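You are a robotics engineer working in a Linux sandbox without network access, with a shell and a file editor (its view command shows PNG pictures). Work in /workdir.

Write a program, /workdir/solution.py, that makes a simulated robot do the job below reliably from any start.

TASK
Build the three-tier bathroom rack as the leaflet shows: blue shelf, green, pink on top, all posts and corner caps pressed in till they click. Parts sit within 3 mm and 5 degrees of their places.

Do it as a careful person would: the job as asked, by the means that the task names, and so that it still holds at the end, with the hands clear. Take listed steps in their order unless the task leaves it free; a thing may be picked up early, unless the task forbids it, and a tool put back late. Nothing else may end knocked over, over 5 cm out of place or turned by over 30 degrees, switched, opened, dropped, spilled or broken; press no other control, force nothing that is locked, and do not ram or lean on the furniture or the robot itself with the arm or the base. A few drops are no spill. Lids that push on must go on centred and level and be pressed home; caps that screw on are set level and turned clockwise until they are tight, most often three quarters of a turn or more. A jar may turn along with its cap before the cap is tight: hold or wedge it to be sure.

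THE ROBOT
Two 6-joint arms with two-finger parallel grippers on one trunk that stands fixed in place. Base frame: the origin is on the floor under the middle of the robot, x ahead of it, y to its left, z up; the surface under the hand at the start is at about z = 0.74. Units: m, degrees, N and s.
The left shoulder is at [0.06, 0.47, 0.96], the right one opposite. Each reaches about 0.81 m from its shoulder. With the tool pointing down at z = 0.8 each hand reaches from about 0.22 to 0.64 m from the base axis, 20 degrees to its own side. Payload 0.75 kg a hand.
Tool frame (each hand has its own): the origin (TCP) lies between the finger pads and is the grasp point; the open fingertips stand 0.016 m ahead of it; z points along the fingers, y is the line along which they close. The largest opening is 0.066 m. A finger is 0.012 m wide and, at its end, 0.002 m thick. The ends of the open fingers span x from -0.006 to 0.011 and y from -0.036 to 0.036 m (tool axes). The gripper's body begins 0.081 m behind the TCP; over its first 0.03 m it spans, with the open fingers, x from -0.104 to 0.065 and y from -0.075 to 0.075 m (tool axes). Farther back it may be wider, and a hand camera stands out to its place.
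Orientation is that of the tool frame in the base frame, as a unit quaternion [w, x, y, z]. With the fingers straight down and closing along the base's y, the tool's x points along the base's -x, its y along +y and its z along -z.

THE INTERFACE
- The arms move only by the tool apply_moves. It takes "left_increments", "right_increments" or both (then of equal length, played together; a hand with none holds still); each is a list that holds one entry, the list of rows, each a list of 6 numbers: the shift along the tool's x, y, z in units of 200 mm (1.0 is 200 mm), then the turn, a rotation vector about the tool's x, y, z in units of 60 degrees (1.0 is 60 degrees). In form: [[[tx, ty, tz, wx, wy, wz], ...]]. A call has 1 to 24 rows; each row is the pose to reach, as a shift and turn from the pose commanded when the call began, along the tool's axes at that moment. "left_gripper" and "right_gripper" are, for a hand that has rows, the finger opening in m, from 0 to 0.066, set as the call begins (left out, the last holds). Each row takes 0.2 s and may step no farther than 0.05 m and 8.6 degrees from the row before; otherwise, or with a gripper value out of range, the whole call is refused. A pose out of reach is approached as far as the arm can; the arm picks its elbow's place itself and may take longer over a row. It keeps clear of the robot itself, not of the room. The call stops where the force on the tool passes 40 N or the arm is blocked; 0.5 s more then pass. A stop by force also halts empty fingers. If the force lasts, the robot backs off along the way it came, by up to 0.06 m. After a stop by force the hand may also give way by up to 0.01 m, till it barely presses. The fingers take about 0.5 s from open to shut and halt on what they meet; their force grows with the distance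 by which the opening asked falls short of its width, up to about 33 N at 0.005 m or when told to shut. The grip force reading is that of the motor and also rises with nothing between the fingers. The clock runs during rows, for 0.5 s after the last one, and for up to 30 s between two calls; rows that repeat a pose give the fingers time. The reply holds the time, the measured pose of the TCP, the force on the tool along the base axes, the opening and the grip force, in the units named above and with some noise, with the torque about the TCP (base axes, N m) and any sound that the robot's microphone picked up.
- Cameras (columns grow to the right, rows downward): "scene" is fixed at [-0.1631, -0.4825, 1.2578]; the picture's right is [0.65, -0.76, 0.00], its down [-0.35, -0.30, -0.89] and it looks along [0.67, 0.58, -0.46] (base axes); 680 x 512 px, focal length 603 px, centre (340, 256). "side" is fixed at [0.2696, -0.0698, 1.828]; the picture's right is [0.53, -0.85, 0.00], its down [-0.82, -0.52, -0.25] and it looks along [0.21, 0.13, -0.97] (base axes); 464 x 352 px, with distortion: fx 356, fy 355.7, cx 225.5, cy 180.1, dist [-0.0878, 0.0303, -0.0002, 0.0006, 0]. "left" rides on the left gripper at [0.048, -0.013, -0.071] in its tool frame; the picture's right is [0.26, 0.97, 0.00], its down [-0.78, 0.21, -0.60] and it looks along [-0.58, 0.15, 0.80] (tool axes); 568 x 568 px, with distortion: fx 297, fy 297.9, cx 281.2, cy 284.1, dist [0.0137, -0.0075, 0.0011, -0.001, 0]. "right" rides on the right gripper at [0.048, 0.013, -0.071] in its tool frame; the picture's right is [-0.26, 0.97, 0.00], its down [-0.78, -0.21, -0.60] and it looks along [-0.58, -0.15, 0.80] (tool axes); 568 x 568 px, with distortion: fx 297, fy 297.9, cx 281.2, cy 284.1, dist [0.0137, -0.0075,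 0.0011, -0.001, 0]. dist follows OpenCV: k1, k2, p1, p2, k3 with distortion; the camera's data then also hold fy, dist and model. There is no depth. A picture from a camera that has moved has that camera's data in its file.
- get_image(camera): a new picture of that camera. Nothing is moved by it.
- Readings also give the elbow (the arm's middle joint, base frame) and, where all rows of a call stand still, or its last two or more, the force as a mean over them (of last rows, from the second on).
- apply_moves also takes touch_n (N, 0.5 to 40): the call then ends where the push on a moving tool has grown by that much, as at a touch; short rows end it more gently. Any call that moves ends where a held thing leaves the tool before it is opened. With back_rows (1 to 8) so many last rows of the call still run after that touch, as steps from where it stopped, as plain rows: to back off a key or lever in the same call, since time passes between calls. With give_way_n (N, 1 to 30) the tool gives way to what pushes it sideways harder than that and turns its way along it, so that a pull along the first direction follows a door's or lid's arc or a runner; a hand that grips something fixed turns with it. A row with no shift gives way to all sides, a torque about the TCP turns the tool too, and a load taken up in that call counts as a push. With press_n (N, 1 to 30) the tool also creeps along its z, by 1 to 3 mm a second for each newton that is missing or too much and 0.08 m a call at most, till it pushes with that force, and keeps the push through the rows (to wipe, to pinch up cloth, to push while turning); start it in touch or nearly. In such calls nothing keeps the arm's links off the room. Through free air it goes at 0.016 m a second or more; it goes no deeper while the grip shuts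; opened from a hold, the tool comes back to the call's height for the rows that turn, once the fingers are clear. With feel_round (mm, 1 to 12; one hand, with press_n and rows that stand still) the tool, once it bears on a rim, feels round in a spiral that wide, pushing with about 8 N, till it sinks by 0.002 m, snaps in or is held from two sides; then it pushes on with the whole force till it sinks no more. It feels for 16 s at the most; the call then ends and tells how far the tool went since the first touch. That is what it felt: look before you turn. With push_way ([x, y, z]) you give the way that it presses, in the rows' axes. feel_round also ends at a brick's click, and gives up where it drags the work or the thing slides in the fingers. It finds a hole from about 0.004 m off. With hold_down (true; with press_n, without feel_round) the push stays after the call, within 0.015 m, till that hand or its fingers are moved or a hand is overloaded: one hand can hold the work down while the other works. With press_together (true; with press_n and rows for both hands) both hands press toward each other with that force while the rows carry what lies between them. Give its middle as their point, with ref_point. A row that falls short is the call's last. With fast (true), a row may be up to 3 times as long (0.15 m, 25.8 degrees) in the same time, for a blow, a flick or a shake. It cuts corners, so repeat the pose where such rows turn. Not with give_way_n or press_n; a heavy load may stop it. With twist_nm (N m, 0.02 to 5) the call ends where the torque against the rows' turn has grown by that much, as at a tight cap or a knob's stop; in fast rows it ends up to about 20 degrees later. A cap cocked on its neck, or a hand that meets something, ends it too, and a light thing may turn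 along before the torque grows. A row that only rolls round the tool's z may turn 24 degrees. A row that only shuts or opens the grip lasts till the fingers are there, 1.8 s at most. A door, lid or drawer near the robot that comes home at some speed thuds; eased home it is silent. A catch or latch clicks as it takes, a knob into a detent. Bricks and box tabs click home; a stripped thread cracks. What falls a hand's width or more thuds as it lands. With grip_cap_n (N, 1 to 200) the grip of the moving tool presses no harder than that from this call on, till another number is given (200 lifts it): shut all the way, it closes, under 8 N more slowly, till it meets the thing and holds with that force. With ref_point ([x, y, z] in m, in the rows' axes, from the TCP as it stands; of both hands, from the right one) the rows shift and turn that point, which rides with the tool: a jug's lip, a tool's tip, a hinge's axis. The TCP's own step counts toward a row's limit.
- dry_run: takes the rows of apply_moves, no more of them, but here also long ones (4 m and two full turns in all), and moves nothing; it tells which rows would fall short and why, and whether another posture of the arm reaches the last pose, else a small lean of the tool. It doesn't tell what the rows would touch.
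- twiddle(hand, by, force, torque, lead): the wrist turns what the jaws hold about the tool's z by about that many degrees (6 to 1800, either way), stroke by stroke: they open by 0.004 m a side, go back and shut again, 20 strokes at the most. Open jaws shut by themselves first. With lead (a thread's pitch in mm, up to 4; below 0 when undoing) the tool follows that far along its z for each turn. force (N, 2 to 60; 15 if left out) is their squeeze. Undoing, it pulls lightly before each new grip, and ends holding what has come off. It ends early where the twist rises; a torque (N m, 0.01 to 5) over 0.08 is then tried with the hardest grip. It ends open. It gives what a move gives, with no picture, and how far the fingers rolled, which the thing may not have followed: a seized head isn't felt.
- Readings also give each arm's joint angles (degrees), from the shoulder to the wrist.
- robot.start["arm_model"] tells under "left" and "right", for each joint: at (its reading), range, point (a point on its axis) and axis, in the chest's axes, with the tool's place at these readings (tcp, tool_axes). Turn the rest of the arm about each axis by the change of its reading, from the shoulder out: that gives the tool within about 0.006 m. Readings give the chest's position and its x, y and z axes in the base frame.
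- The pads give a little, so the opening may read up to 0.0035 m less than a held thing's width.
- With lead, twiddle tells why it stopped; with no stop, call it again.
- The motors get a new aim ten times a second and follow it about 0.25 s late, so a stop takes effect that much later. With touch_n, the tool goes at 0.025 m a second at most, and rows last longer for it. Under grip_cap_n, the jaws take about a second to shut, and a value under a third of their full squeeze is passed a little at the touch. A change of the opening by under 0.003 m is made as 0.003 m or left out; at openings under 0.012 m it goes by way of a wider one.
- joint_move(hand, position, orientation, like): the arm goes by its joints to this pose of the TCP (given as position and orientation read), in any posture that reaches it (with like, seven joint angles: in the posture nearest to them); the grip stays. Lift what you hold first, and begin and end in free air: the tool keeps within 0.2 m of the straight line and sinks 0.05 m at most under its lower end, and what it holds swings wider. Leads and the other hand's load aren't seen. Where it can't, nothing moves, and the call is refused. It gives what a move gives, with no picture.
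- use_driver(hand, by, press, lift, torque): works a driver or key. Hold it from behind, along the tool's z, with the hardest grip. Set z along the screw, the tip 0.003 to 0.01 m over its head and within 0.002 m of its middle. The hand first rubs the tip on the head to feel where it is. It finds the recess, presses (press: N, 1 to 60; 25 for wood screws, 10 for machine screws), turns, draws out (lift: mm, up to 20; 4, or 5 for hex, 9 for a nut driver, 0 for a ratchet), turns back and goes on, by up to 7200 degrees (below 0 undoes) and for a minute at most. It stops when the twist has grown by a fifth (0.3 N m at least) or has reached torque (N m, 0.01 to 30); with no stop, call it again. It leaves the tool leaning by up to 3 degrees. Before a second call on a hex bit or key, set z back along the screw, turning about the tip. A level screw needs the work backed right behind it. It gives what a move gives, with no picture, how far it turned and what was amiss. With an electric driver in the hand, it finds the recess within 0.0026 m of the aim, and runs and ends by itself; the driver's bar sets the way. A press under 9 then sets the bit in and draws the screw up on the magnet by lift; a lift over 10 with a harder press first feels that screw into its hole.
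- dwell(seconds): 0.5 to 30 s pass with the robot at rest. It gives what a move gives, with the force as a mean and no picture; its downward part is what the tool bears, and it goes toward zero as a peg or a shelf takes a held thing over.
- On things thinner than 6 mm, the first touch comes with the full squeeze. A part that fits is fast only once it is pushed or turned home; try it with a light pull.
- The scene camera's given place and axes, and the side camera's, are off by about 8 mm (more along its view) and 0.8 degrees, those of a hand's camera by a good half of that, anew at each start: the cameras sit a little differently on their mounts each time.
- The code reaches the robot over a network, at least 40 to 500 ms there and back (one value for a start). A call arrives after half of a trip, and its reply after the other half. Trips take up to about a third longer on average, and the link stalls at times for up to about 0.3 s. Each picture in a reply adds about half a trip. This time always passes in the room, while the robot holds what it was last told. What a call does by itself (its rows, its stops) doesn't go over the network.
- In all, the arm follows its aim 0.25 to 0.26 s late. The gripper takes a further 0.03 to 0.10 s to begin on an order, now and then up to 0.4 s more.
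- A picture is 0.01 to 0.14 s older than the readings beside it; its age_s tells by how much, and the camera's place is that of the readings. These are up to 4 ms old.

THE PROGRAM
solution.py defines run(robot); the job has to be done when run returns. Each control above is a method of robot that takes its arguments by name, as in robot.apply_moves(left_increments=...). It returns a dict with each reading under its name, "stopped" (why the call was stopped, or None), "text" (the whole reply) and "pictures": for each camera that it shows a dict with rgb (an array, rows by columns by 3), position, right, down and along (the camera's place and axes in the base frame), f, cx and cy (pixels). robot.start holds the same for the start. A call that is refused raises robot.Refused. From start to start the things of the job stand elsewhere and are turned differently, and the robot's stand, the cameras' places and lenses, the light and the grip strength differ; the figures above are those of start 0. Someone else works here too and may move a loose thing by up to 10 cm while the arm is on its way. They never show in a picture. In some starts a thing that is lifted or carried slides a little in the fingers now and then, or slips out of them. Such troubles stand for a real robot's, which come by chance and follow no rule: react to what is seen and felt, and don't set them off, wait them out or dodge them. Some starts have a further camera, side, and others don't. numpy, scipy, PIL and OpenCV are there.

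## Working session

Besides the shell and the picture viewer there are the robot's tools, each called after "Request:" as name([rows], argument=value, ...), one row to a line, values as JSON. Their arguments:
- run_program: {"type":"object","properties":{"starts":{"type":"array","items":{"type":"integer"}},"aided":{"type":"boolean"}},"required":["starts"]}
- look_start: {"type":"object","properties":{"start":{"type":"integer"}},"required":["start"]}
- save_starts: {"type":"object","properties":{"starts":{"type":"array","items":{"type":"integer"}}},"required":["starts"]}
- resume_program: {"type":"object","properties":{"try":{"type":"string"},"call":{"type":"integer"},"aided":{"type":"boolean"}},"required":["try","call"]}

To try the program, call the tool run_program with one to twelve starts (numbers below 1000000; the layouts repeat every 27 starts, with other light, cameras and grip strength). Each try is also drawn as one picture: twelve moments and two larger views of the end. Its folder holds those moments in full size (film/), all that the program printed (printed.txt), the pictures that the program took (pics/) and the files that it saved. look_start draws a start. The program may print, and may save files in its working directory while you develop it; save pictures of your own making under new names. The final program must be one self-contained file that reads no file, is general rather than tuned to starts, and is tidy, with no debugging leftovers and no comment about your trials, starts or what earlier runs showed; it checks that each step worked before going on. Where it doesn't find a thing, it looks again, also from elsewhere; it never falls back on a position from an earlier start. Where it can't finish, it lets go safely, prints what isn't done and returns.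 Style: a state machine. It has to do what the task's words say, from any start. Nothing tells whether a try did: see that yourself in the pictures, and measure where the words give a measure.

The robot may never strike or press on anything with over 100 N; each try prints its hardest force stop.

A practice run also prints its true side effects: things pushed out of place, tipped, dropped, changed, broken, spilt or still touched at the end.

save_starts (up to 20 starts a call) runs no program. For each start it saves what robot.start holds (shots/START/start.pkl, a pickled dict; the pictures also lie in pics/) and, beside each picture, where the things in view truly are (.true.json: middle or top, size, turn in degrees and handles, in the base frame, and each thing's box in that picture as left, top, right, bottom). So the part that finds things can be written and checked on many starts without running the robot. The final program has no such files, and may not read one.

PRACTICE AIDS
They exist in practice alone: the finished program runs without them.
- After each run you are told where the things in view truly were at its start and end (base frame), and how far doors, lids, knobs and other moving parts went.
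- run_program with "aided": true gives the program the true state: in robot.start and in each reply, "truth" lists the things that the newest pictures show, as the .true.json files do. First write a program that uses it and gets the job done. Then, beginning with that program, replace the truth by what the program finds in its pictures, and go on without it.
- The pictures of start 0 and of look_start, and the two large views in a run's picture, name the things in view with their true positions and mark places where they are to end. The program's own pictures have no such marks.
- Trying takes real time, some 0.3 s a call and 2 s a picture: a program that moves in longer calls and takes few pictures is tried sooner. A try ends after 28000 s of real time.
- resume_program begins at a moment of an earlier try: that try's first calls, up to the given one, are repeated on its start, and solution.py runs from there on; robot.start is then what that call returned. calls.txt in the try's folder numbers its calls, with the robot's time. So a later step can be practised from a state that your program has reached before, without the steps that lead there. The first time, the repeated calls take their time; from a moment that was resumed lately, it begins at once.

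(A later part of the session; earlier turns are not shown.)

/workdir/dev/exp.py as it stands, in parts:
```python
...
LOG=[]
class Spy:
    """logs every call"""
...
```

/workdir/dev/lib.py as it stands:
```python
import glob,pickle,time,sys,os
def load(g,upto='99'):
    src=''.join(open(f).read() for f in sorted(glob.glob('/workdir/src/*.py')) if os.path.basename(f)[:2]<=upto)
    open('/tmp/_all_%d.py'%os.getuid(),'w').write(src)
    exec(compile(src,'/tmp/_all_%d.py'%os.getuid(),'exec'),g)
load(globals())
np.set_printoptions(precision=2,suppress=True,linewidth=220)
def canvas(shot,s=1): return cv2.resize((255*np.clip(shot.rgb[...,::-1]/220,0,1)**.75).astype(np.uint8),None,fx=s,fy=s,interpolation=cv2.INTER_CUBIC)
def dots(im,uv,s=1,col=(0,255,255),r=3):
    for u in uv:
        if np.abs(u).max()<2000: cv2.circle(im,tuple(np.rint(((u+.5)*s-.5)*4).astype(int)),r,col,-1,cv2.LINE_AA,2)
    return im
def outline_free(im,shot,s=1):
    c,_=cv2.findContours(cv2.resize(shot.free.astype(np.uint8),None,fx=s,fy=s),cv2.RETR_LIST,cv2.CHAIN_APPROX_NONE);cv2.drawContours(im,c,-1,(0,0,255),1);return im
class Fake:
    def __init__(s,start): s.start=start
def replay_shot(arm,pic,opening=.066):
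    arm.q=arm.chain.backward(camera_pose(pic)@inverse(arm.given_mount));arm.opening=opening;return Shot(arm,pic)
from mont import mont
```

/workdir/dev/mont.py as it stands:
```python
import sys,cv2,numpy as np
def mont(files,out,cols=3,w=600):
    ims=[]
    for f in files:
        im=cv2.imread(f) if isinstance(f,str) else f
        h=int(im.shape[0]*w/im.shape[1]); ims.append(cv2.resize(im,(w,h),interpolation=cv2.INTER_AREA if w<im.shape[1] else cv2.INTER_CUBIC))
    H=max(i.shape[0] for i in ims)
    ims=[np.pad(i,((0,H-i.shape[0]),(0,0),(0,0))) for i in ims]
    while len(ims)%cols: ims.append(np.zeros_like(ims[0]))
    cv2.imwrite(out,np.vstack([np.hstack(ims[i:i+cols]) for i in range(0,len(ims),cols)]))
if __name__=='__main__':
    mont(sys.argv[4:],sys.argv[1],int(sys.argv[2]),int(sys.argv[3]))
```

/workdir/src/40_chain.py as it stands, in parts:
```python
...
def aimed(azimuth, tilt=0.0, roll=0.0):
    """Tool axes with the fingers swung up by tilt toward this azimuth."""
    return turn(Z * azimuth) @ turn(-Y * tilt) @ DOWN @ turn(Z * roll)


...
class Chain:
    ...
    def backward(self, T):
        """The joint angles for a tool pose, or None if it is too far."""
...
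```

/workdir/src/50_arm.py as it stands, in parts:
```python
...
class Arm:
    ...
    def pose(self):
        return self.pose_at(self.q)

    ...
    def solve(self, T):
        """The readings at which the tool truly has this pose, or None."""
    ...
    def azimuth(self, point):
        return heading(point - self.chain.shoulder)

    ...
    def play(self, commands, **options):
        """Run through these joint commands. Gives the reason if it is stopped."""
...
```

```bash
cd /workdir; cut -c1-200 runs/008_start4/printed.txt | head -62; python3 dev/mont.py v/a.png 3 600 runs/008_start4/{a,b,c,d,e,f,g,h,i}.jpg
```

```text
left 0.3673306014090354 18 [ 0.3   0.16 -0.34 -0.35 -0.83  5.44  0.   -0.1   0.03 -0.13  0.18 -0.   -7.1  -0.73  5.    0.09  0.18  0.19  0.    0.   -0.26]
right 0.37852723385077863 30 [-1.51  0.02 -0.05  3.41  0.05 -2.03  0.    0.03 -0.15 -0.26 -0.07  0.   -2.91 -3.92  1.99 -0.12 -0.55 -0.01  0.03  0.22  0.75]
{'blue': '[566.6  257.09 782.  ] z[0. 0. 1.] yaw 27.33', 'green': '[368.08 535.14 774.  ] z[0. 0. 1.] yaw 100.13', 'pink': '[580.08 518.69 774.  ] z[0. 0. 1.] yaw 83.95'}
   # 61 r t 161.2 rows 14 p [ 478.8 -250.9 1036.6] F [9.7, 5.2, 2.7] w 0.066 0.1  
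   # 62 r t 164.4 rows 13 p [ 357.6 -477.8 1097.6] F [7.6, 1.7, 1.9] w 0.066 0.0  
post [0.46 0.11 0.8 ]
   # 63 l t 169.2 rows 21 p [457.5 108.1 894.2] F [-11.0, 10.3, 0.2] w 0.066 0.0  
0.9444496 [459.15 104.37 762.37] z[-0.  0.  1.] yaw 0.04
   # 65 l t 170.8 rows 3 p [457.6 107.5 894.2] F [-6.6, 6.0, 0.7] w 0.04 0.0 {'left_gripper': 0.04} 
   # 66 l t 172.2 rows 4 p [458.4 109.3 858.8] F [-2.2, 0.7, 2.8] w 0.04 0.0  
   # 67 l t 173.2 rows 2 p [459.5 105.9 862. ] F [-8.6, 7.9, -0.9] w 0.04 0.0  
   # 68 l t 174.2 rows 2 p [459.7 105.7 862.3] F [-9.8, 8.6, -1.0] w 0.04 0.1  
   # 69 l t 175.2 rows 2 p [459.8 105.9 864.5] F [-11.4, 10.3, -0.7] w 0.04 0.0  
   # 70 l t 176.1 rows 2 p [459.8 105.9 864.5] F [-0.4, 1.9, 2.1] w 0.04 0.1  
   # 71 l t 177.1 rows 2 p [458.3 105.3 861.1] F [4.7, -3.2, 3.7] w 0.04 0.0  
   # 72 l t 178.1 rows 2 p [458.9 106.4 860.7] F [1.6, -1.2, 2.8] w 0.04 0.1  
settle 0.0013422786247324853 [0.17 1.   0.7  0.12 0.33 0.1 ]
0.9383304 [459.31 104.71 762.54] z[-0.  0.  1.] yaw 0.03
   # 74 l t 179.8 rows 5 p [459.5 108.9 817.4] F [0.5, -0.8, 3.4] w 0.04 0.0  
err [-0.51 -2.15  2.81 -8.17 -0.43  0.03]
   # 75 l t 180.8 rows 2 p [460.7 105.8 820.8] F [-10.1, 9.4, 0.1] w 0.04 0.1  
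   # 76 l t 181.8 rows 2 p [460.4 106.1 820.9] F [-5.4, 3.7, 0.3] w 0.04 0.1  
   # 77 l t 182.8 rows 2 p [459.5 107.1 821.1] F [-7.7, 8.9, 0.5] w 0.04 0.0  
   # 78 l t 183.8 rows 2 p [457.8 106.7 819.5] F [-0.4, 0.4, 2.1] w 0.04 0.0  
   # 79 l t 184.8 rows 2 p [459.2 106.3 817.3] F [0.9, -0.8, 1.2] w 0.04 0.0  
   # 80 l t 185.8 rows 2 p [457.8 108.  818.6] F [-6.7, 6.2, 0.3] w 0.04 0.2  
settle 0.0025611527685012727 [0.12 1.   0.49 0.16 0.29 0.11]
   # 81 l t 187.5 rows 3 p [457.8 107.6 820.1] F [-9.7, 9.2, -0.2] w 0.0164 30.3 {'left_gripper': 0.0} 
[  1.31  -1.     0.24 -17.01 -15.15   1.59]
   # 82 l t 189.3 rows 6 p [456.5 108.3 835.7] F [7.7, -6.7, -3.6] w 0.0164 29.6  
err [  2.6   -1.75   4.51 -13.74 -11.54  -3.04]
   # 83 l t 191.7 rows 9 p [459.7 104.6 933.6] F [10.7, -9.2, 0.8] w 0.0164 30.0  
0.83717006 [-0.64  0.27 57.41] z[ 0.03  0.   -1.  ] yaw 116.76 was [ 0.05  0.01 57.77] z[ 0.03  0.   -1.  ] yaw 137.27
   # 85 l t 194.2 rows 9 p [453.4 269.7 912.3] F [11.0, -6.0, 0.1] w 0.0164 30.5  
shelf 0.49641988 343 [566.66 256.98 782.24] z[ 0.   -0.01  1.  ] yaw 27.29
   # 87 l t 196.0 rows 5 p [453.6 267.6 867.1] F [2.0, -1.4, 3.7] w 0.0164 30.1  
shelf 0.5625342 282 [566.52 256.92 782.58] z[ 0.   -0.01  1.  ] yaw 27.34
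0.9043043 [-0.49  0.24 57.15] z[ 0.04  0.   -1.  ] yaw 113.04
   # 89 l t 197.2 rows 2 p [453.1 268.4 856.8] F [2.2, -0.9, 3.8] w 0.0164 30.4  
[-0.36  0.11  2.97]
   # 90 l t 198.2 rows 2 p [452.6 268.6 855.4] F [-2.1, 2.0, 1.3] w 0.0164 29.7  
   # 91 l t 199.1 rows 2 p [454.1 267.9 857.1] F [-7.7, 4.4, -0.6] w 0.0164 30.1  
   # 92 l t 200.1 rows 2 p [454.3 267.9 857.1] F [-4.0, 2.2, 0.0] w 0.0164 30.2  
   # 93 l t 201.1 rows 2 p [454.1 267.4 857.1] F [-1.1, 0.8, -0.2] w 0.0164 29.8  
   # 94 l t 202.1 rows 2 p [453.7 268.3 857.2] F [-4.4, 2.8, 0.2] w 0.0164 30.0  
   # 95 l t 203.1 rows 2 p [454.5 267.7 857.5] F [-1.9, 2.2, 1.0] w 0.0164 30.1  
settle 0.0013301558540051216 [ 1.09 -0.39  3.66] [0.13 1.04 0.39 0.12 0.2  0.08]
   # 96 l t 204.5 rows 4 p [452.4 268.4 851.3] F [2.2, -1.4, 2.9] w 0.0164 29.7  
[-0.9   0.28 -2.59]
   # 97 l t 205.7 rows 3 p [452.4 268.9 846.1] F [-5.4, 2.1, 1.5] w 0.0164 29.5  
[-1.56  0.25 -7.78]
   # 99 l t 208.4 rows 10 p [455.7 267.5 841.2] F [-2.8, 1.0, 6.2] w 0.0164 30.2 {'press_n': 4} 
4 [  2.65  -1.65 -12.66] [-27.16  28.6   92.32   0.12  61.61  -5.1 ]
   # 100 l t 209.5 rows 0 p [455.7 267.5 841.2] F [-3.3, 0.9, 6.0] w 0.0164 29.7 {'seconds': 0.5} 
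[  2.64  -1.63 -12.58]
   # 101 l t 212.0 rows 10 p [456.1 267.3 841.1] F [0.4, -0.9, 11.3] w 0.0164 29.8 {'press_n': 8} 
8 [  3.26  -1.82 -12.68] [-27.13  28.61  92.31   0.08  61.48  -5.11]
   # 102 l t 213.1 rows 0 p [456.1 267.4 841.1] F [0.7, -0.9, 11.4] w 0.0164 30.1 {'seconds': 0.5} 
[  3.27  -1.74 -12.69]
   # 103 l t 215.7 rows 10 p [458.7 265.8 840.2] F [-1.3, -0.2, 17.1] w 0.0164 29.8 {'press_n': 14} 
14 [  6.96  -3.99 -13.57] [-27.12  28.63  92.46   0.    60.33  -5.1 ]
   # 104 l t 216.8 rows 0 p [458.8 265.8 840.2] F [-1.0, -1.0, 17.6] w 0.0164 29.9 {'seconds': 0.5} 
```

View /workdir/v/a.png

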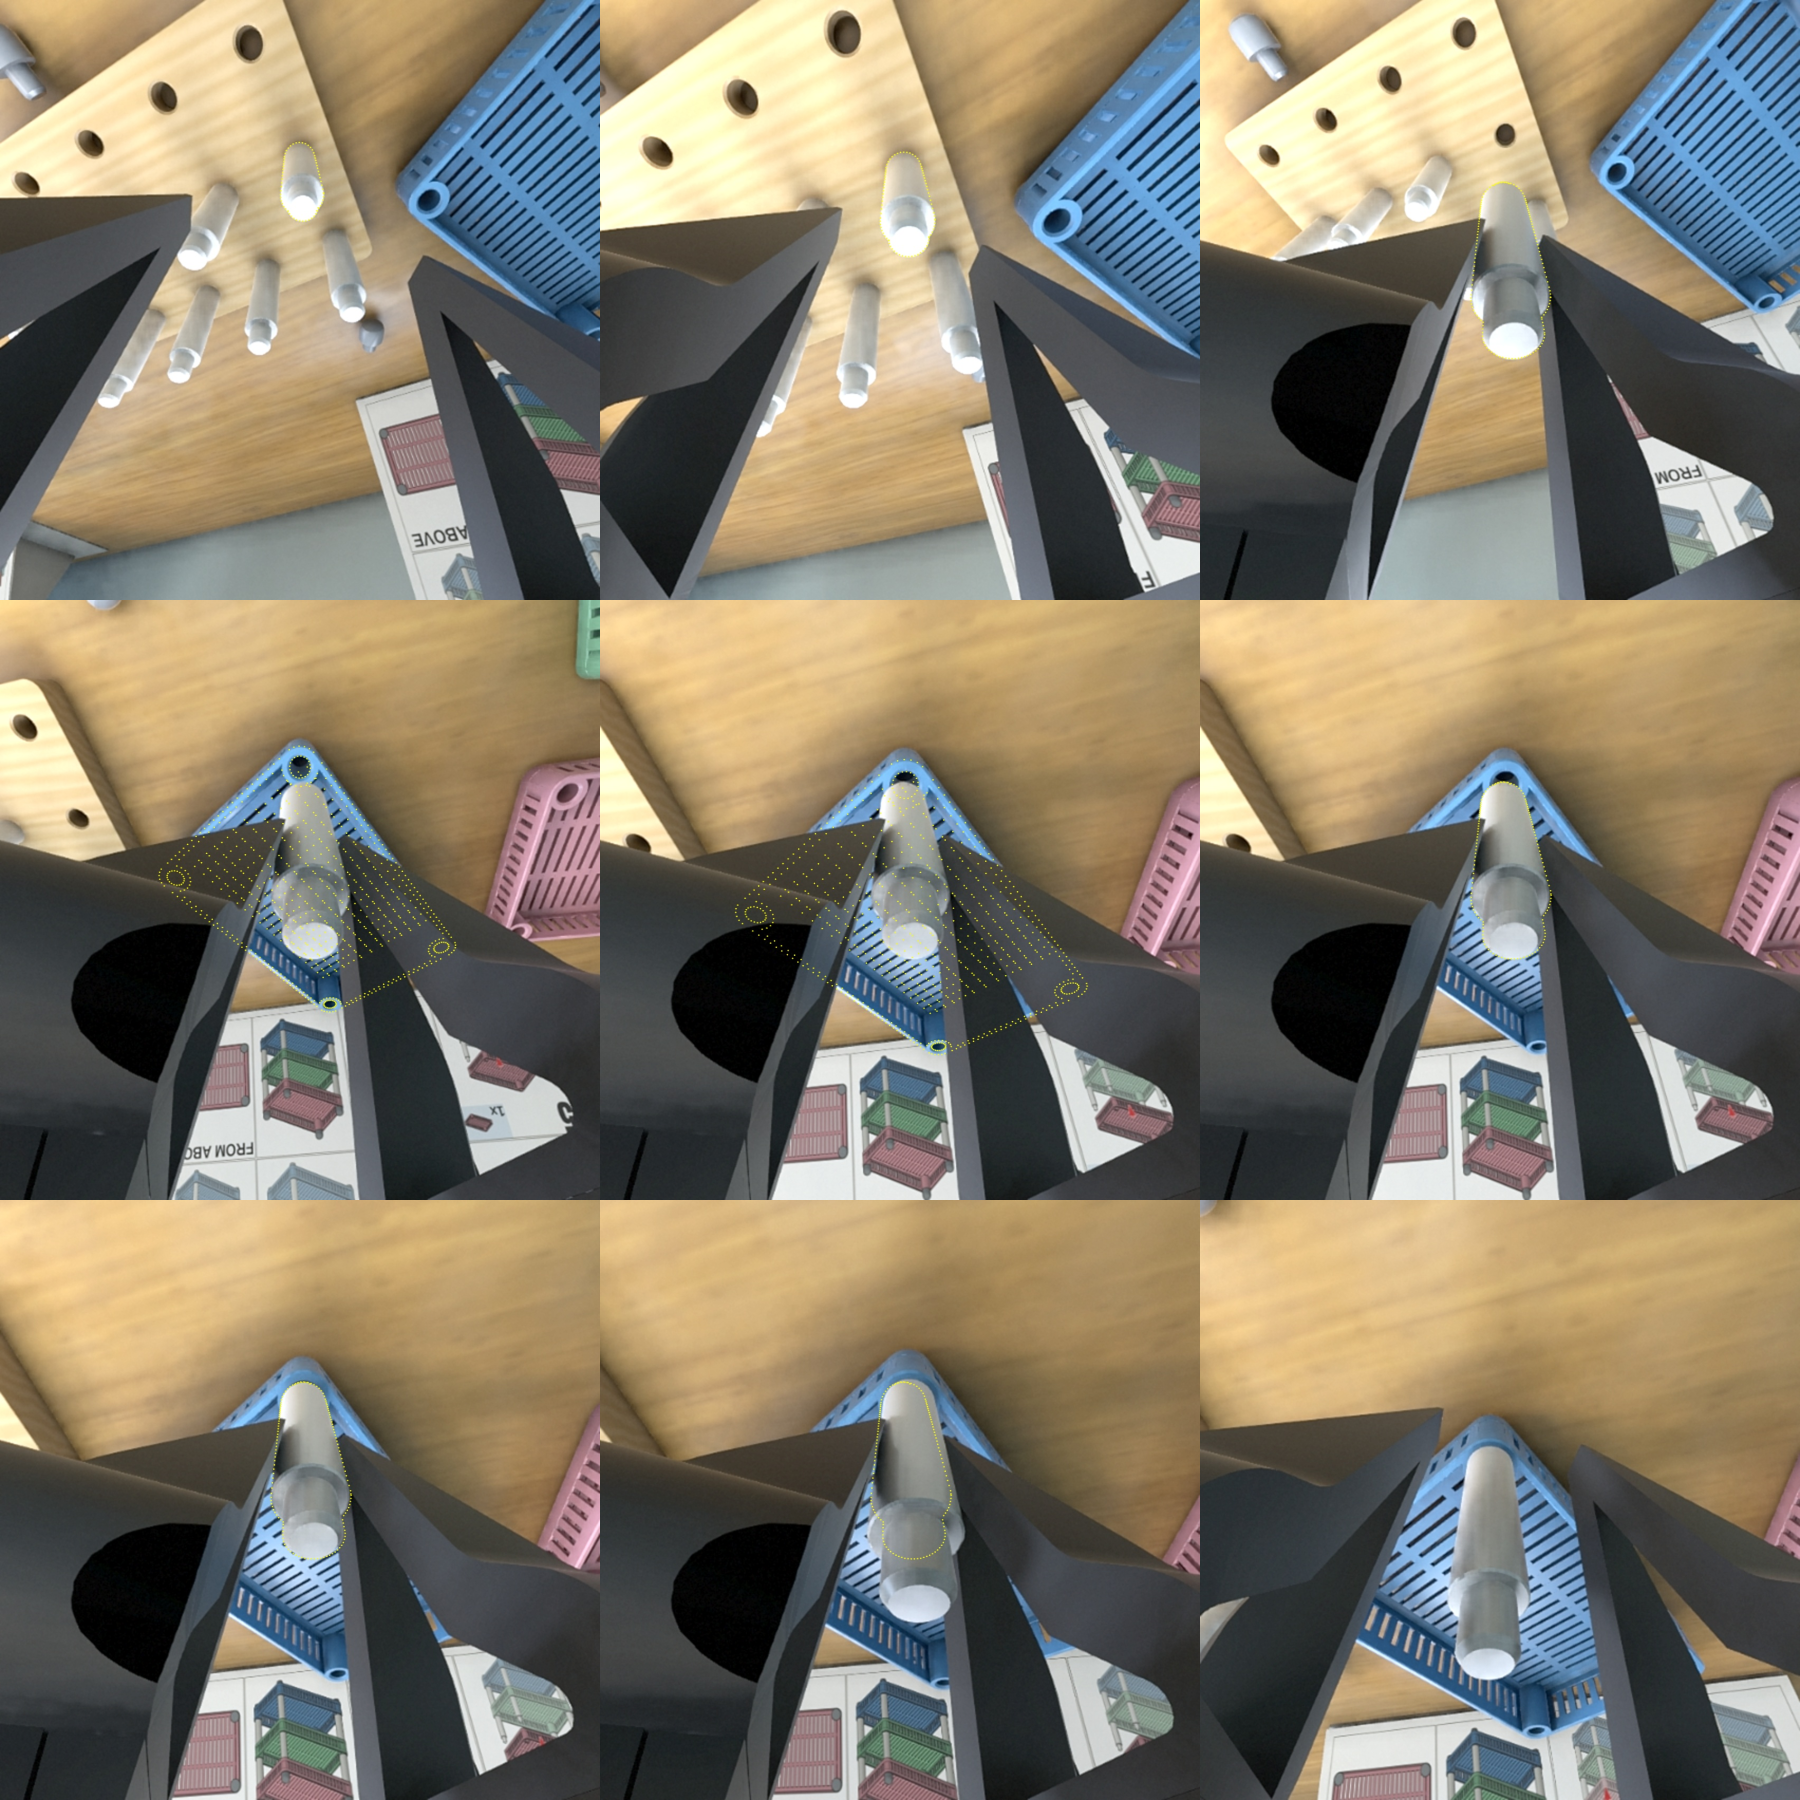

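```bash
cd /workdir; cat > solution.py <<'E'
import sys;sys.path.insert(0,'/workdir/dev')
from exp import *
def run(robot):
    robot=Spy(robot);robot.quiet=True
    L=Arm(robot,'left');D=[]
    L.command=L.chain.backward(pose(DOWN,L.pose[:3,3]))
    for p,n in(((.42,.25,.86),70),((.32,.36,.98),50)):
        p=np.array(p);q0=L.solve(pose(aimed(L.azimuth(p)),p))
        L.play([L.command+(q0-L.command)*(k+1)/12 for k in range(12)])
        amp=np.array([.7,2.2,1.6,.9,1.1,1.1])*DEG;per=np.array([17,31,23,19,27,21])
        for i in range(n):
            tri=2/np.pi*np.arcsin(np.sin(2*np.pi*i/per))
            c=q0+amp*tri;L.play([c,c]);r=LOG[-1]
            D.append((c,L.q.copy(),L.force.copy(),np.array(r['left_moment']),r['time_s']))
    pickle.dump((D,robot.start['arm_model']),open('d.pkl','wb'))
E
```

```text
(no output)
```

Request:
run_program(starts=[4])

```text
start 4: the program ran to its end; ended at 124 s after 122 calls; force stops 0; side effects: none; picture: runs/009_start4/film.png
truly, at the start (base frame, m): blue shelf middle [0.563, 0.258, 0.761], turned 27.0 degrees; green shelf middle [0.364, 0.536, 0.757], turned 100.0 degrees; pink shelf middle [0.576, 0.52, 0.757], turned 84.0 degrees; rack post middle [0.514, 0.103, 0.795], turned 87.0 degrees; rack post middle [0.511, 0.051, 0.795], turned 87.0 degrees; rack post middle [0.508, -0.001, 0.795], turned 87.0 degrees; rack post middle [0.506, -0.053, 0.795], turned 87.0 degrees; rack post middle [0.456, 0.106, 0.795], turned 87.0 degrees; rack post middle [0.453, 0.054, 0.795], turned 87.0 degrees; rack post middle [0.451, 0.002, 0.795], turned 87.0 degrees; rack post middle [0.448, -0.05, 0.795], turned 87.0 degrees; corner cap middle [0.525, -0.123, 0.751], turned -154.0 degrees; corner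 cap middle [0.345, -0.007, 0.751], turned -92.0 degrees; corner cap middle [0.62, 0.092, 0.751], turned -26.0 degrees; corner cap middle [0.341, 0.182, 0.751], turned -161.0 degrees; post stand middle [0.452, 0.028, 0.751], turned -93.0 degrees
truly, at the end (base frame, m): blue shelf middle [0.563, 0.258, 0.761], turned 27.0 degrees; green shelf middle [0.364, 0.536, 0.757], turned 100.0 degrees; pink shelf middle [0.576, 0.52, 0.757], turned 84.0 degrees; rack post middle [0.514, 0.103, 0.795], turned 87.0 degrees; rack post middle [0.511, 0.051, 0.795], turned 87.0 degrees; rack post middle [0.508, -0.001, 0.795], turned 87.0 degrees; rack post middle [0.506, -0.053, 0.795], turned 87.0 degrees; rack post middle [0.456, 0.106, 0.795], turned 87.0 degrees; rack post middle [0.453, 0.054, 0.795], turned 87.0 degrees; rack post middle [0.451, 0.002, 0.795], turned 87.0 degrees; rack post middle [0.448, -0.05, 0.795], turned 87.0 degrees; corner cap middle [0.525, -0.123, 0.751], turned -154.0 degrees; corner cap middle [0.345, -0.007, 0.751], turned -92.0 degrees; corner cap middle [0.62, 0.092, 0.751], turned -26.0 degrees; corner cap middle [0.341, 0.182, 0.751], turned -161.0 degrees; post stand middle [0.452, 0.028, 0.751], turned -93.0 degrees
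```

```bash
cd /workdir; ls; ls src dev runs; wc -l src/* dev/*; cat solution.py
```

```text
dev
pics
runs
shots
solution.py
src
start0
v
dev:
__pycache__
base0.py
base1.py
colstat.py
crop.py
errfit.py
errfit2.py
exp.py
fing.py
fing2.py
fitshelf.py
kin0.py
lay.py
lib.py
meas.py
mont.py
summ.py
t_cal.py
t_cal2.py
t_pin.py
tau.py
vis0.py

runs:
003_start1
004_start0
005_start0
006_start26
007_start26
008_start4
009_start4

src:
00_header.py
10_geometry.py
20_parts.py
30_vision.py
40_chain.py
45_hand.py
50_arm.py
55_calibration.py
60_space.py
     15 src/00_header.py
    100 src/10_geometry.py
     86 src/20_parts.py
    327 src/30_vision.py
     83 src/40_chain.py
     37 src/45_hand.py
    206 src/50_arm.py
     66 src/55_calibration.py
    134 src/60_space.py
      0 dev/__pycache__
     32 dev/base0.py
     72 dev/base1.py
     20 dev/colstat.py
      7 dev/crop.py
     20 dev/errfit.py
     42 dev/errfit2.py
     59 dev/exp.py
     12 dev/fing.py
     38 dev/fing2.py
     30 dev/fitshelf.py
     35 dev/kin0.py
     27 dev/lay.py
     19 dev/lib.py
     28 dev/meas.py
     12 dev/mont.py
     17 dev/summ.py
     21 dev/t_cal.py
     22 dev/t_cal2.py
     28 dev/t_pin.py
     11 dev/tau.py
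    108 dev/vis0.py
   1714 total
import sys;sys.path.insert(0,'/workdir/dev')
from exp import *
def run(robot):
    robot=Spy(robot);robot.quiet=True
    L=Arm(robot,'left');D=[]
    L.command=L.chain.backward(pose(DOWN,L.pose[:3,3]))
    for p,n in(((.42,.25,.86),70),((.32,.36,.98),50)):
        p=np.array(p);q0=L.solve(pose(aimed(L.azimuth(p)),p))
        L.play([L.command+(q0-L.command)*(k+1)/12 for k in range(12)])
        amp=np.array([.7,2.2,1.6,.9,1.1,1.1])*DEG;per=np.array([17,31,23,19,27,21])
        for i in range(n):
            tri=2/np.pi*np.arcsin(np.sin(2*np.pi*i/per))
            c=q0+amp*tri;L.play([c,c]);r=LOG[-1]
            D.append((c,L.q.copy(),L.force.copy(),np.array(r['left_moment']),r['time_s']))
    pickle.dump((D,robot.start['arm_model']),open('d.pkl','wb'))wc: dev/__pycache__: Is a directory
```

```bash
cd /workdir; cat src/00_header* src/10_geometry* src/20_parts* src/40_chain* src/45_hand*
```

```text
"""Build the three-tier bathroom rack with two arms.

The hand cameras find the parts, and pictures of the shelves calibrate both
arms. The left hand does all the fitting, pointing straight down. The right
hand fetches the posts and caps and hands them over.
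"""
from dataclasses import dataclass
from functools import cached_property
from itertools import product

import cv2
import numpy as np
from scipy.spatial.transform import Rotation


# ---------------------------------------------------------------- geometry
# Poses are 4x4 matrices. Lengths are in metres, angles in radians.

MM = 0.001
DEG = np.pi / 180
X, Y, Z = np.eye(3)


def norm(v):
    return float(np.linalg.norm(v))


def unit(v):
    v = np.asarray(v, float)
    return v / np.maximum(np.linalg.norm(v, axis=-1, keepdims=True), 1e-12)


def skew(v):
    return np.array([[0, -v[2], v[1]], [v[2], 0, -v[0]], [-v[1], v[0], 0]])


def turn(w):
    """Rotation matrix of a rotation vector."""
    a = norm(w)
    if a < 1e-12:
        return np.eye(3)
    k = skew(np.asarray(w) / a)
    return np.eye(3) + np.sin(a) * k + (1 - np.cos(a)) * (k @ k)


def turn_vector(R):
    return Rotation.from_matrix(R).as_rotvec()


def turn_between(a, b):
    """The shortest rotation that takes direction a to direction b."""
    c = np.cross(unit(a), unit(b))
    angle = np.arctan2(norm(c), unit(a) @ unit(b))
    return turn((unit(c) if norm(c) > 1e-9 else frame_along(a)[:, 0]) * angle)


def angle_between(a, b):
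    return float(np.arccos(np.clip(unit(a) @ unit(b), -1, 1)))


def frame_along(z, x=None):
    """Axes with the given z, and x as near to the given x as may be."""
    z = unit(z)
    if x is None:
        x = X if abs(z[0]) < 0.8 else Y
    y = unit(np.cross(z, x))
    return np.column_stack([np.cross(y, z), y, z])


def pose(R=None, p=(0, 0, 0)):
    T = np.eye(4)
    if R is not None:
        T[:3, :3] = R
    T[:3, 3] = p
    return T


def inverse(T):
    return pose(T[:3, :3].T, -T[:3, :3].T @ T[:3, 3])


def carry(T, P):
    return np.asarray(P) @ T[:3, :3].T + T[:3, 3]


def shifted(T, d):
    return pose(T[:3, :3], T[:3, 3] + d)


def nudged(T, x):
    """T shifted by x[:3] and turned about its own origin by x[3:]."""
    return pose(turn(x[3:]) @ T[:3, :3], T[:3, 3] + x[:3])


def gap(A, B):
    """The nudge that takes pose B to pose A."""
    return np.r_[A[:3, 3] - B[:3, 3], turn_vector(A[:3, :3] @ B[:3, :3].T)]


def flat_pose(x, y, z, yaw):
    return pose(turn(Z * yaw), (x, y, z))


def heading(v):
    return float(np.arctan2(v[1], v[0]))


def level(angle):
    return np.array([np.cos(angle), np.sin(angle), 0.0])


def wrapped(angle, period=2 * np.pi):
    return (angle + period / 2) % period - period / 2


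# ------------------------------------------------------------------- parts
# A shelf's frame lies in the middle of its top, x along its length.
# A pin is a post or a cap. Its frame lies in the shoulder that comes to rest
# on the shelf, and its z points away from the peg.

TABLE = 0.74
COLOURS = ('blue', 'green', 'pink')
SHELF_HALF = np.array([105.4, 70.5]) * MM
SHELF_WALL = 3.5 * MM
SHELF_FLOOR = 29.85 * MM
SHELF_HEIGHT = {'blue': 42 * MM, 'green': 34 * MM, 'pink': 34 * MM}
HOLES = np.array([[94, 59, 0], [-94, 59, 0], [-94, -59, 0], [94, -59, 0]]) * MM
TIER = 100 * MM
PEG = 14 * MM


def rings(*profile, centre=(0, 0, 0), count=48):
    """Points of a solid of revolution, from (height, radius) pairs in mm."""
    round_ = np.array([level(a) for a in np.arange(count) * 2 * np.pi / count])
    return np.vstack([(round_ * r + Z * z) * MM for z, r in profile]) + centre


@dataclass(frozen=True, eq=False)
class PinKind:
    name: str
    radius: float
    body: float
    top: float
    pieces: tuple


LOWER_PEG = rings((-14, 4.5), (-12.5, 6), (0, 6))
POST = PinKind('post', 9 * MM, 66 * MM, 80 * MM, (
    LOWER_PEG, rings((0, 9), (66, 9)), rings((66, 6), (78.5, 6), (80, 4.5))))
CAP = PinKind('cap', 11 * MM, 18 * MM, 18 * MM, (
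    LOWER_PEG, rings((0, 11), (10, 11), (14, 9.8), (17, 7), (18, 4))))


def shelf_hull(colour):
    """Points whose convex hull is the shelf's."""
    depth = SHELF_HEIGHT[colour] / MM
    return np.vstack([rings((0, 11.4), (-32, 10.8), (-depth, 8), centre=hole, count=16)
                      for hole in HOLES])


def shelf_edges():
    """Points on the edges that a shelf shows from above.

    For each: place, direction, the side on which the plastic is lit, and the
    width of the narrowest feature beside it.
    """
    edges = []

    def line(a, b, side, width, count):
        a, b = np.array(a, float), np.array(b, float)
        for t in (np.arange(count) + 0.5) / count:
            edges.append((a + (b - a) * t, unit(b - a), side, width))

    def arc(centre, radius, middle, half, side, width, count):
        for a in middle + half * ((2 * np.arange(count) + 1) / count - 1):
            edges.append((centre + radius * level(a), level(a + np.pi / 2), side * level(a), width))

    (long_, wide), wall, floor = SHELF_HALF / MM, SHELF_WALL / MM, -SHELF_FLOOR / MM
    for s in (1, -1):
        line((-90, s * wide, 0), (90, s * wide, 0), -s * Y, 30, 40)
        line((s * long_, -55, 0), (s * long_, 55, 0), -s * X, 30, 25)
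        line((-82, s * (wide - wall), 0), (82, s * (wide - wall), 0), s * Y, 12, 30)
        line((s * (long_ - wall), -47, 0), (s * (long_ - wall), 47, 0), s * X, 12, 18)
    for hole in HOLES / MM:
        outward = heading(np.sign(hole))
        arc(hole, 11.4, outward, 0.8, -1, 30, 6)
        arc(hole, 10.8, outward + np.pi, 1.5, -1, 12, 10)
        arc(hole - 0.7 * Z, 6.1, 0, np.pi, 1, 12, 20)
    for x in np.arange(-9, 10) * 9.585:
        for y0, y1 in ((-59.2, -26.6), (-20.1, 20.1), (26.6, 59.2)):
            for s in (1, -1):
                line((x + s * 1.37, y0 + 2, floor), (x + s * 1.37, y1 - 2, floor), s * X, 4, 3)
            line((x - 1, y0, floor), (x + 1, y0, floor), -Y, 4, 1)
            line((x - 1, y1, floor), (x + 1, y1, floor), Y, 4, 1)
    place, direction, side, width = map(np.array, zip(*edges))
    return place * MM, direction, side, width * MM


SHELF_EDGES = shelf_edges()


# -------------------------------------------------------------- kinematics

JOINTS = [0, 1, 3, 4, 5, 6]         # the readings' third joint doesn't exist
DOWN = np.diag([-1.0, 1.0, -1.0])   # fingers down, the camera toward the robot


def aimed(azimuth, tilt=0.0, roll=0.0):
    """Tool axes with the fingers swung up by tilt toward this azimuth."""
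    return turn(Z * azimuth) @ turn(-Y * tilt) @ DOWN @ turn(Z * roll)


def about_z(a):
    c, s = np.cos(a), np.sin(a)
    return np.array([[c, -s, 0], [s, c, 0], [0, 0, 1]])


def about_y(a):
    c, s = np.cos(a), np.sin(a)
    return np.array([[c, 0, s], [0, 1, 0], [-s, 0, c]])


class Chain:
    """An arm's geometry: waist, shoulder, elbow and a three-axis wrist."""

    def __init__(self, model, chest):
        points, axes = np.array(model['point'])[JOINTS] + chest, np.array(model['axis'])[JOINTS]
        self.shoulder, elbow, wrist, tcp = points[1], points[2], points[4], np.array(model['tcp']) + chest
        self.upper, self.fore, self.hand = norm(elbow - self.shoulder), norm(wrist - elbow), norm(tcp - wrist)
        self.signs = np.sign([axes[0] @ Z, 1, 1, axes[3] @ (wrist - elbow), 1, axes[5] @ (tcp - wrist)])
        self.home = self.angles(model['at'])
        rise = elbow - self.shoulder
        self.crank = np.arctan2(rise @ level(self.home[0]), rise[2]) - self.home[1]
        low, high = np.array(model['range'])[JOINTS].T * DEG
        # The elbow is kept bent, and the wrist off its straight, singular pose.
        self.low = np.maximum(low + 6 * DEG, np.array([-110, -70, 26, -180, 16, -180]) * DEG)
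        self.high = np.minimum(high - 6 * DEG, np.array([110, 180, 150, 180, 118, 180]) * DEG)

    def angles(self, reading):
        return np.array(reading, float)[JOINTS] * DEG * self.signs

    def frames(self, q):
        """A point on each joint's axis, the axes, and the tool's pose."""
        waist = about_z(q[0])
        elbow = self.shoulder + self.upper * (waist @ about_y(q[1] + self.crank)[:, 2])
        fore = waist @ about_y(q[1] + q[2])
        wrist = elbow + self.fore * fore[:, 2]
        rolled = fore @ about_z(q[3])
        R = rolled @ about_y(q[4]) @ about_z(q[5])
        return (np.array([self.shoulder, self.shoulder, elbow, wrist, wrist, wrist]),
                np.array([Z, waist[:, 1], waist[:, 1], fore[:, 2], rolled[:, 1], R[:, 2]]),
                pose(R, wrist + self.hand * R[:, 2]))

    def forward(self, q):
        return self.frames(q)[2]

    def jacobian(self, q, point):
        """How a point that rides with the tool shifts and turns with each joint."""
        points, axes, _ = self.frames(q)
        return np.vstack([np.cross(axes, point - points).T, axes.T])

    def levers(self, q):
        """The arm of the gripper's weight about each joint."""
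        points, axes, T = self.frames(q)
        arms = T[:3, 3] - 0.1 * T[:3, 2] - points
        return axes[:, 1] * arms[:, 0] - axes[:, 0] * arms[:, 1]

    def backward(self, T):
        """The joint angles for a tool pose, or None if it is too far."""
        d = T[:3, 3] - self.hand * T[:3, 2] - self.shoulder
        cos_bend = (d @ d - self.upper ** 2 - self.fore ** 2) / (2 * self.upper * self.fore)
        if abs(cos_bend) > 1:
            return None
        bend, waist = np.arccos(cos_bend), heading(d)
        lean = np.arctan2(np.hypot(d[0], d[1]), d[2]) - np.arctan2(
            self.fore * np.sin(bend), self.upper + self.fore * cos_bend)
        M = (about_z(waist) @ about_y(lean + bend)).T @ T[:3, :3]
        return np.array([waist, lean - self.crank, bend + self.crank, np.arctan2(M[1, 2], M[0, 2]),
                         np.arccos(np.clip(M[2, 2], -1, 1)), np.arctan2(M[2, 1], -M[2, 0])])

    def allows(self, q):
        return q is not None and bool((q > self.low).all() and (q < self.high).all())


# ------------------------------------------------------ the gripper's shape

OPEN = 0.066
FINGERTIP = 16 * MM     # how far the fingertips stand ahead of the TCP
PAD = 3 * MM            # how far the pads' middle lies along the tool's x


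def finger_outlines(opening):
    """Convex pieces that cover what the hand's camera sees of the fingers."""
    finger = [(8, 0, 16), (-1.5, 0, 16), (8, 1, 16), (24, 32, -55), (-30, 8, -62), (-30, 90, -62)]
    slider = [(x, y, z) for y in (4, 60) for x, z in ((26.5, -46), (15, -42), (5, -60), (28, -60))]
    return [(np.array(piece) * MM + Y * opening / 2) * [1, s, 1] for s in (1, -1) for piece in (finger, slider)]


def hand_boxes(opening):
    """Low and high corners of boxes round the fingers (the first ten) and the body."""
    boxes = []
    for front, back in ((16, 8), (8, -3), (-3, -18), (-18, -42), (-42, -81)):
        d = min(16 - back, 75)
        for s in (1, -1):
            ys = sorted(s * (opening / 2 / MM + np.array([0, 1.5 + 0.42 * d])))
            boxes.append([(-1.5 - 0.36 * d, ys[0], back), (8 + 0.26 * d, ys[1], front)])
    boxes += [[(30, -30, -81), (65, 30, -62)], [(-104, -75, -111), (65, 75, -81)],
              [(-110, -50, -175), (50, 50, -111)], [(-35, -35, -225), (35, 35, -175)]]
    return np.array(boxes) * MM


def box_distances(P, boxes):
    """Signed distance of each point (rows) from each box (columns)."""
    out = np.maximum(boxes[:, 0] - P[:, None], P[:, None] - boxes[:, 1])
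    return np.sqrt((np.maximum(out, 0) ** 2).sum(2)) + np.minimum(out.max(2), 0)


def box_corners(boxes):
    return np.concatenate([np.where(pick, boxes[:, 1], boxes[:, 0]) for pick in product((0, 1), repeat=3)])
```

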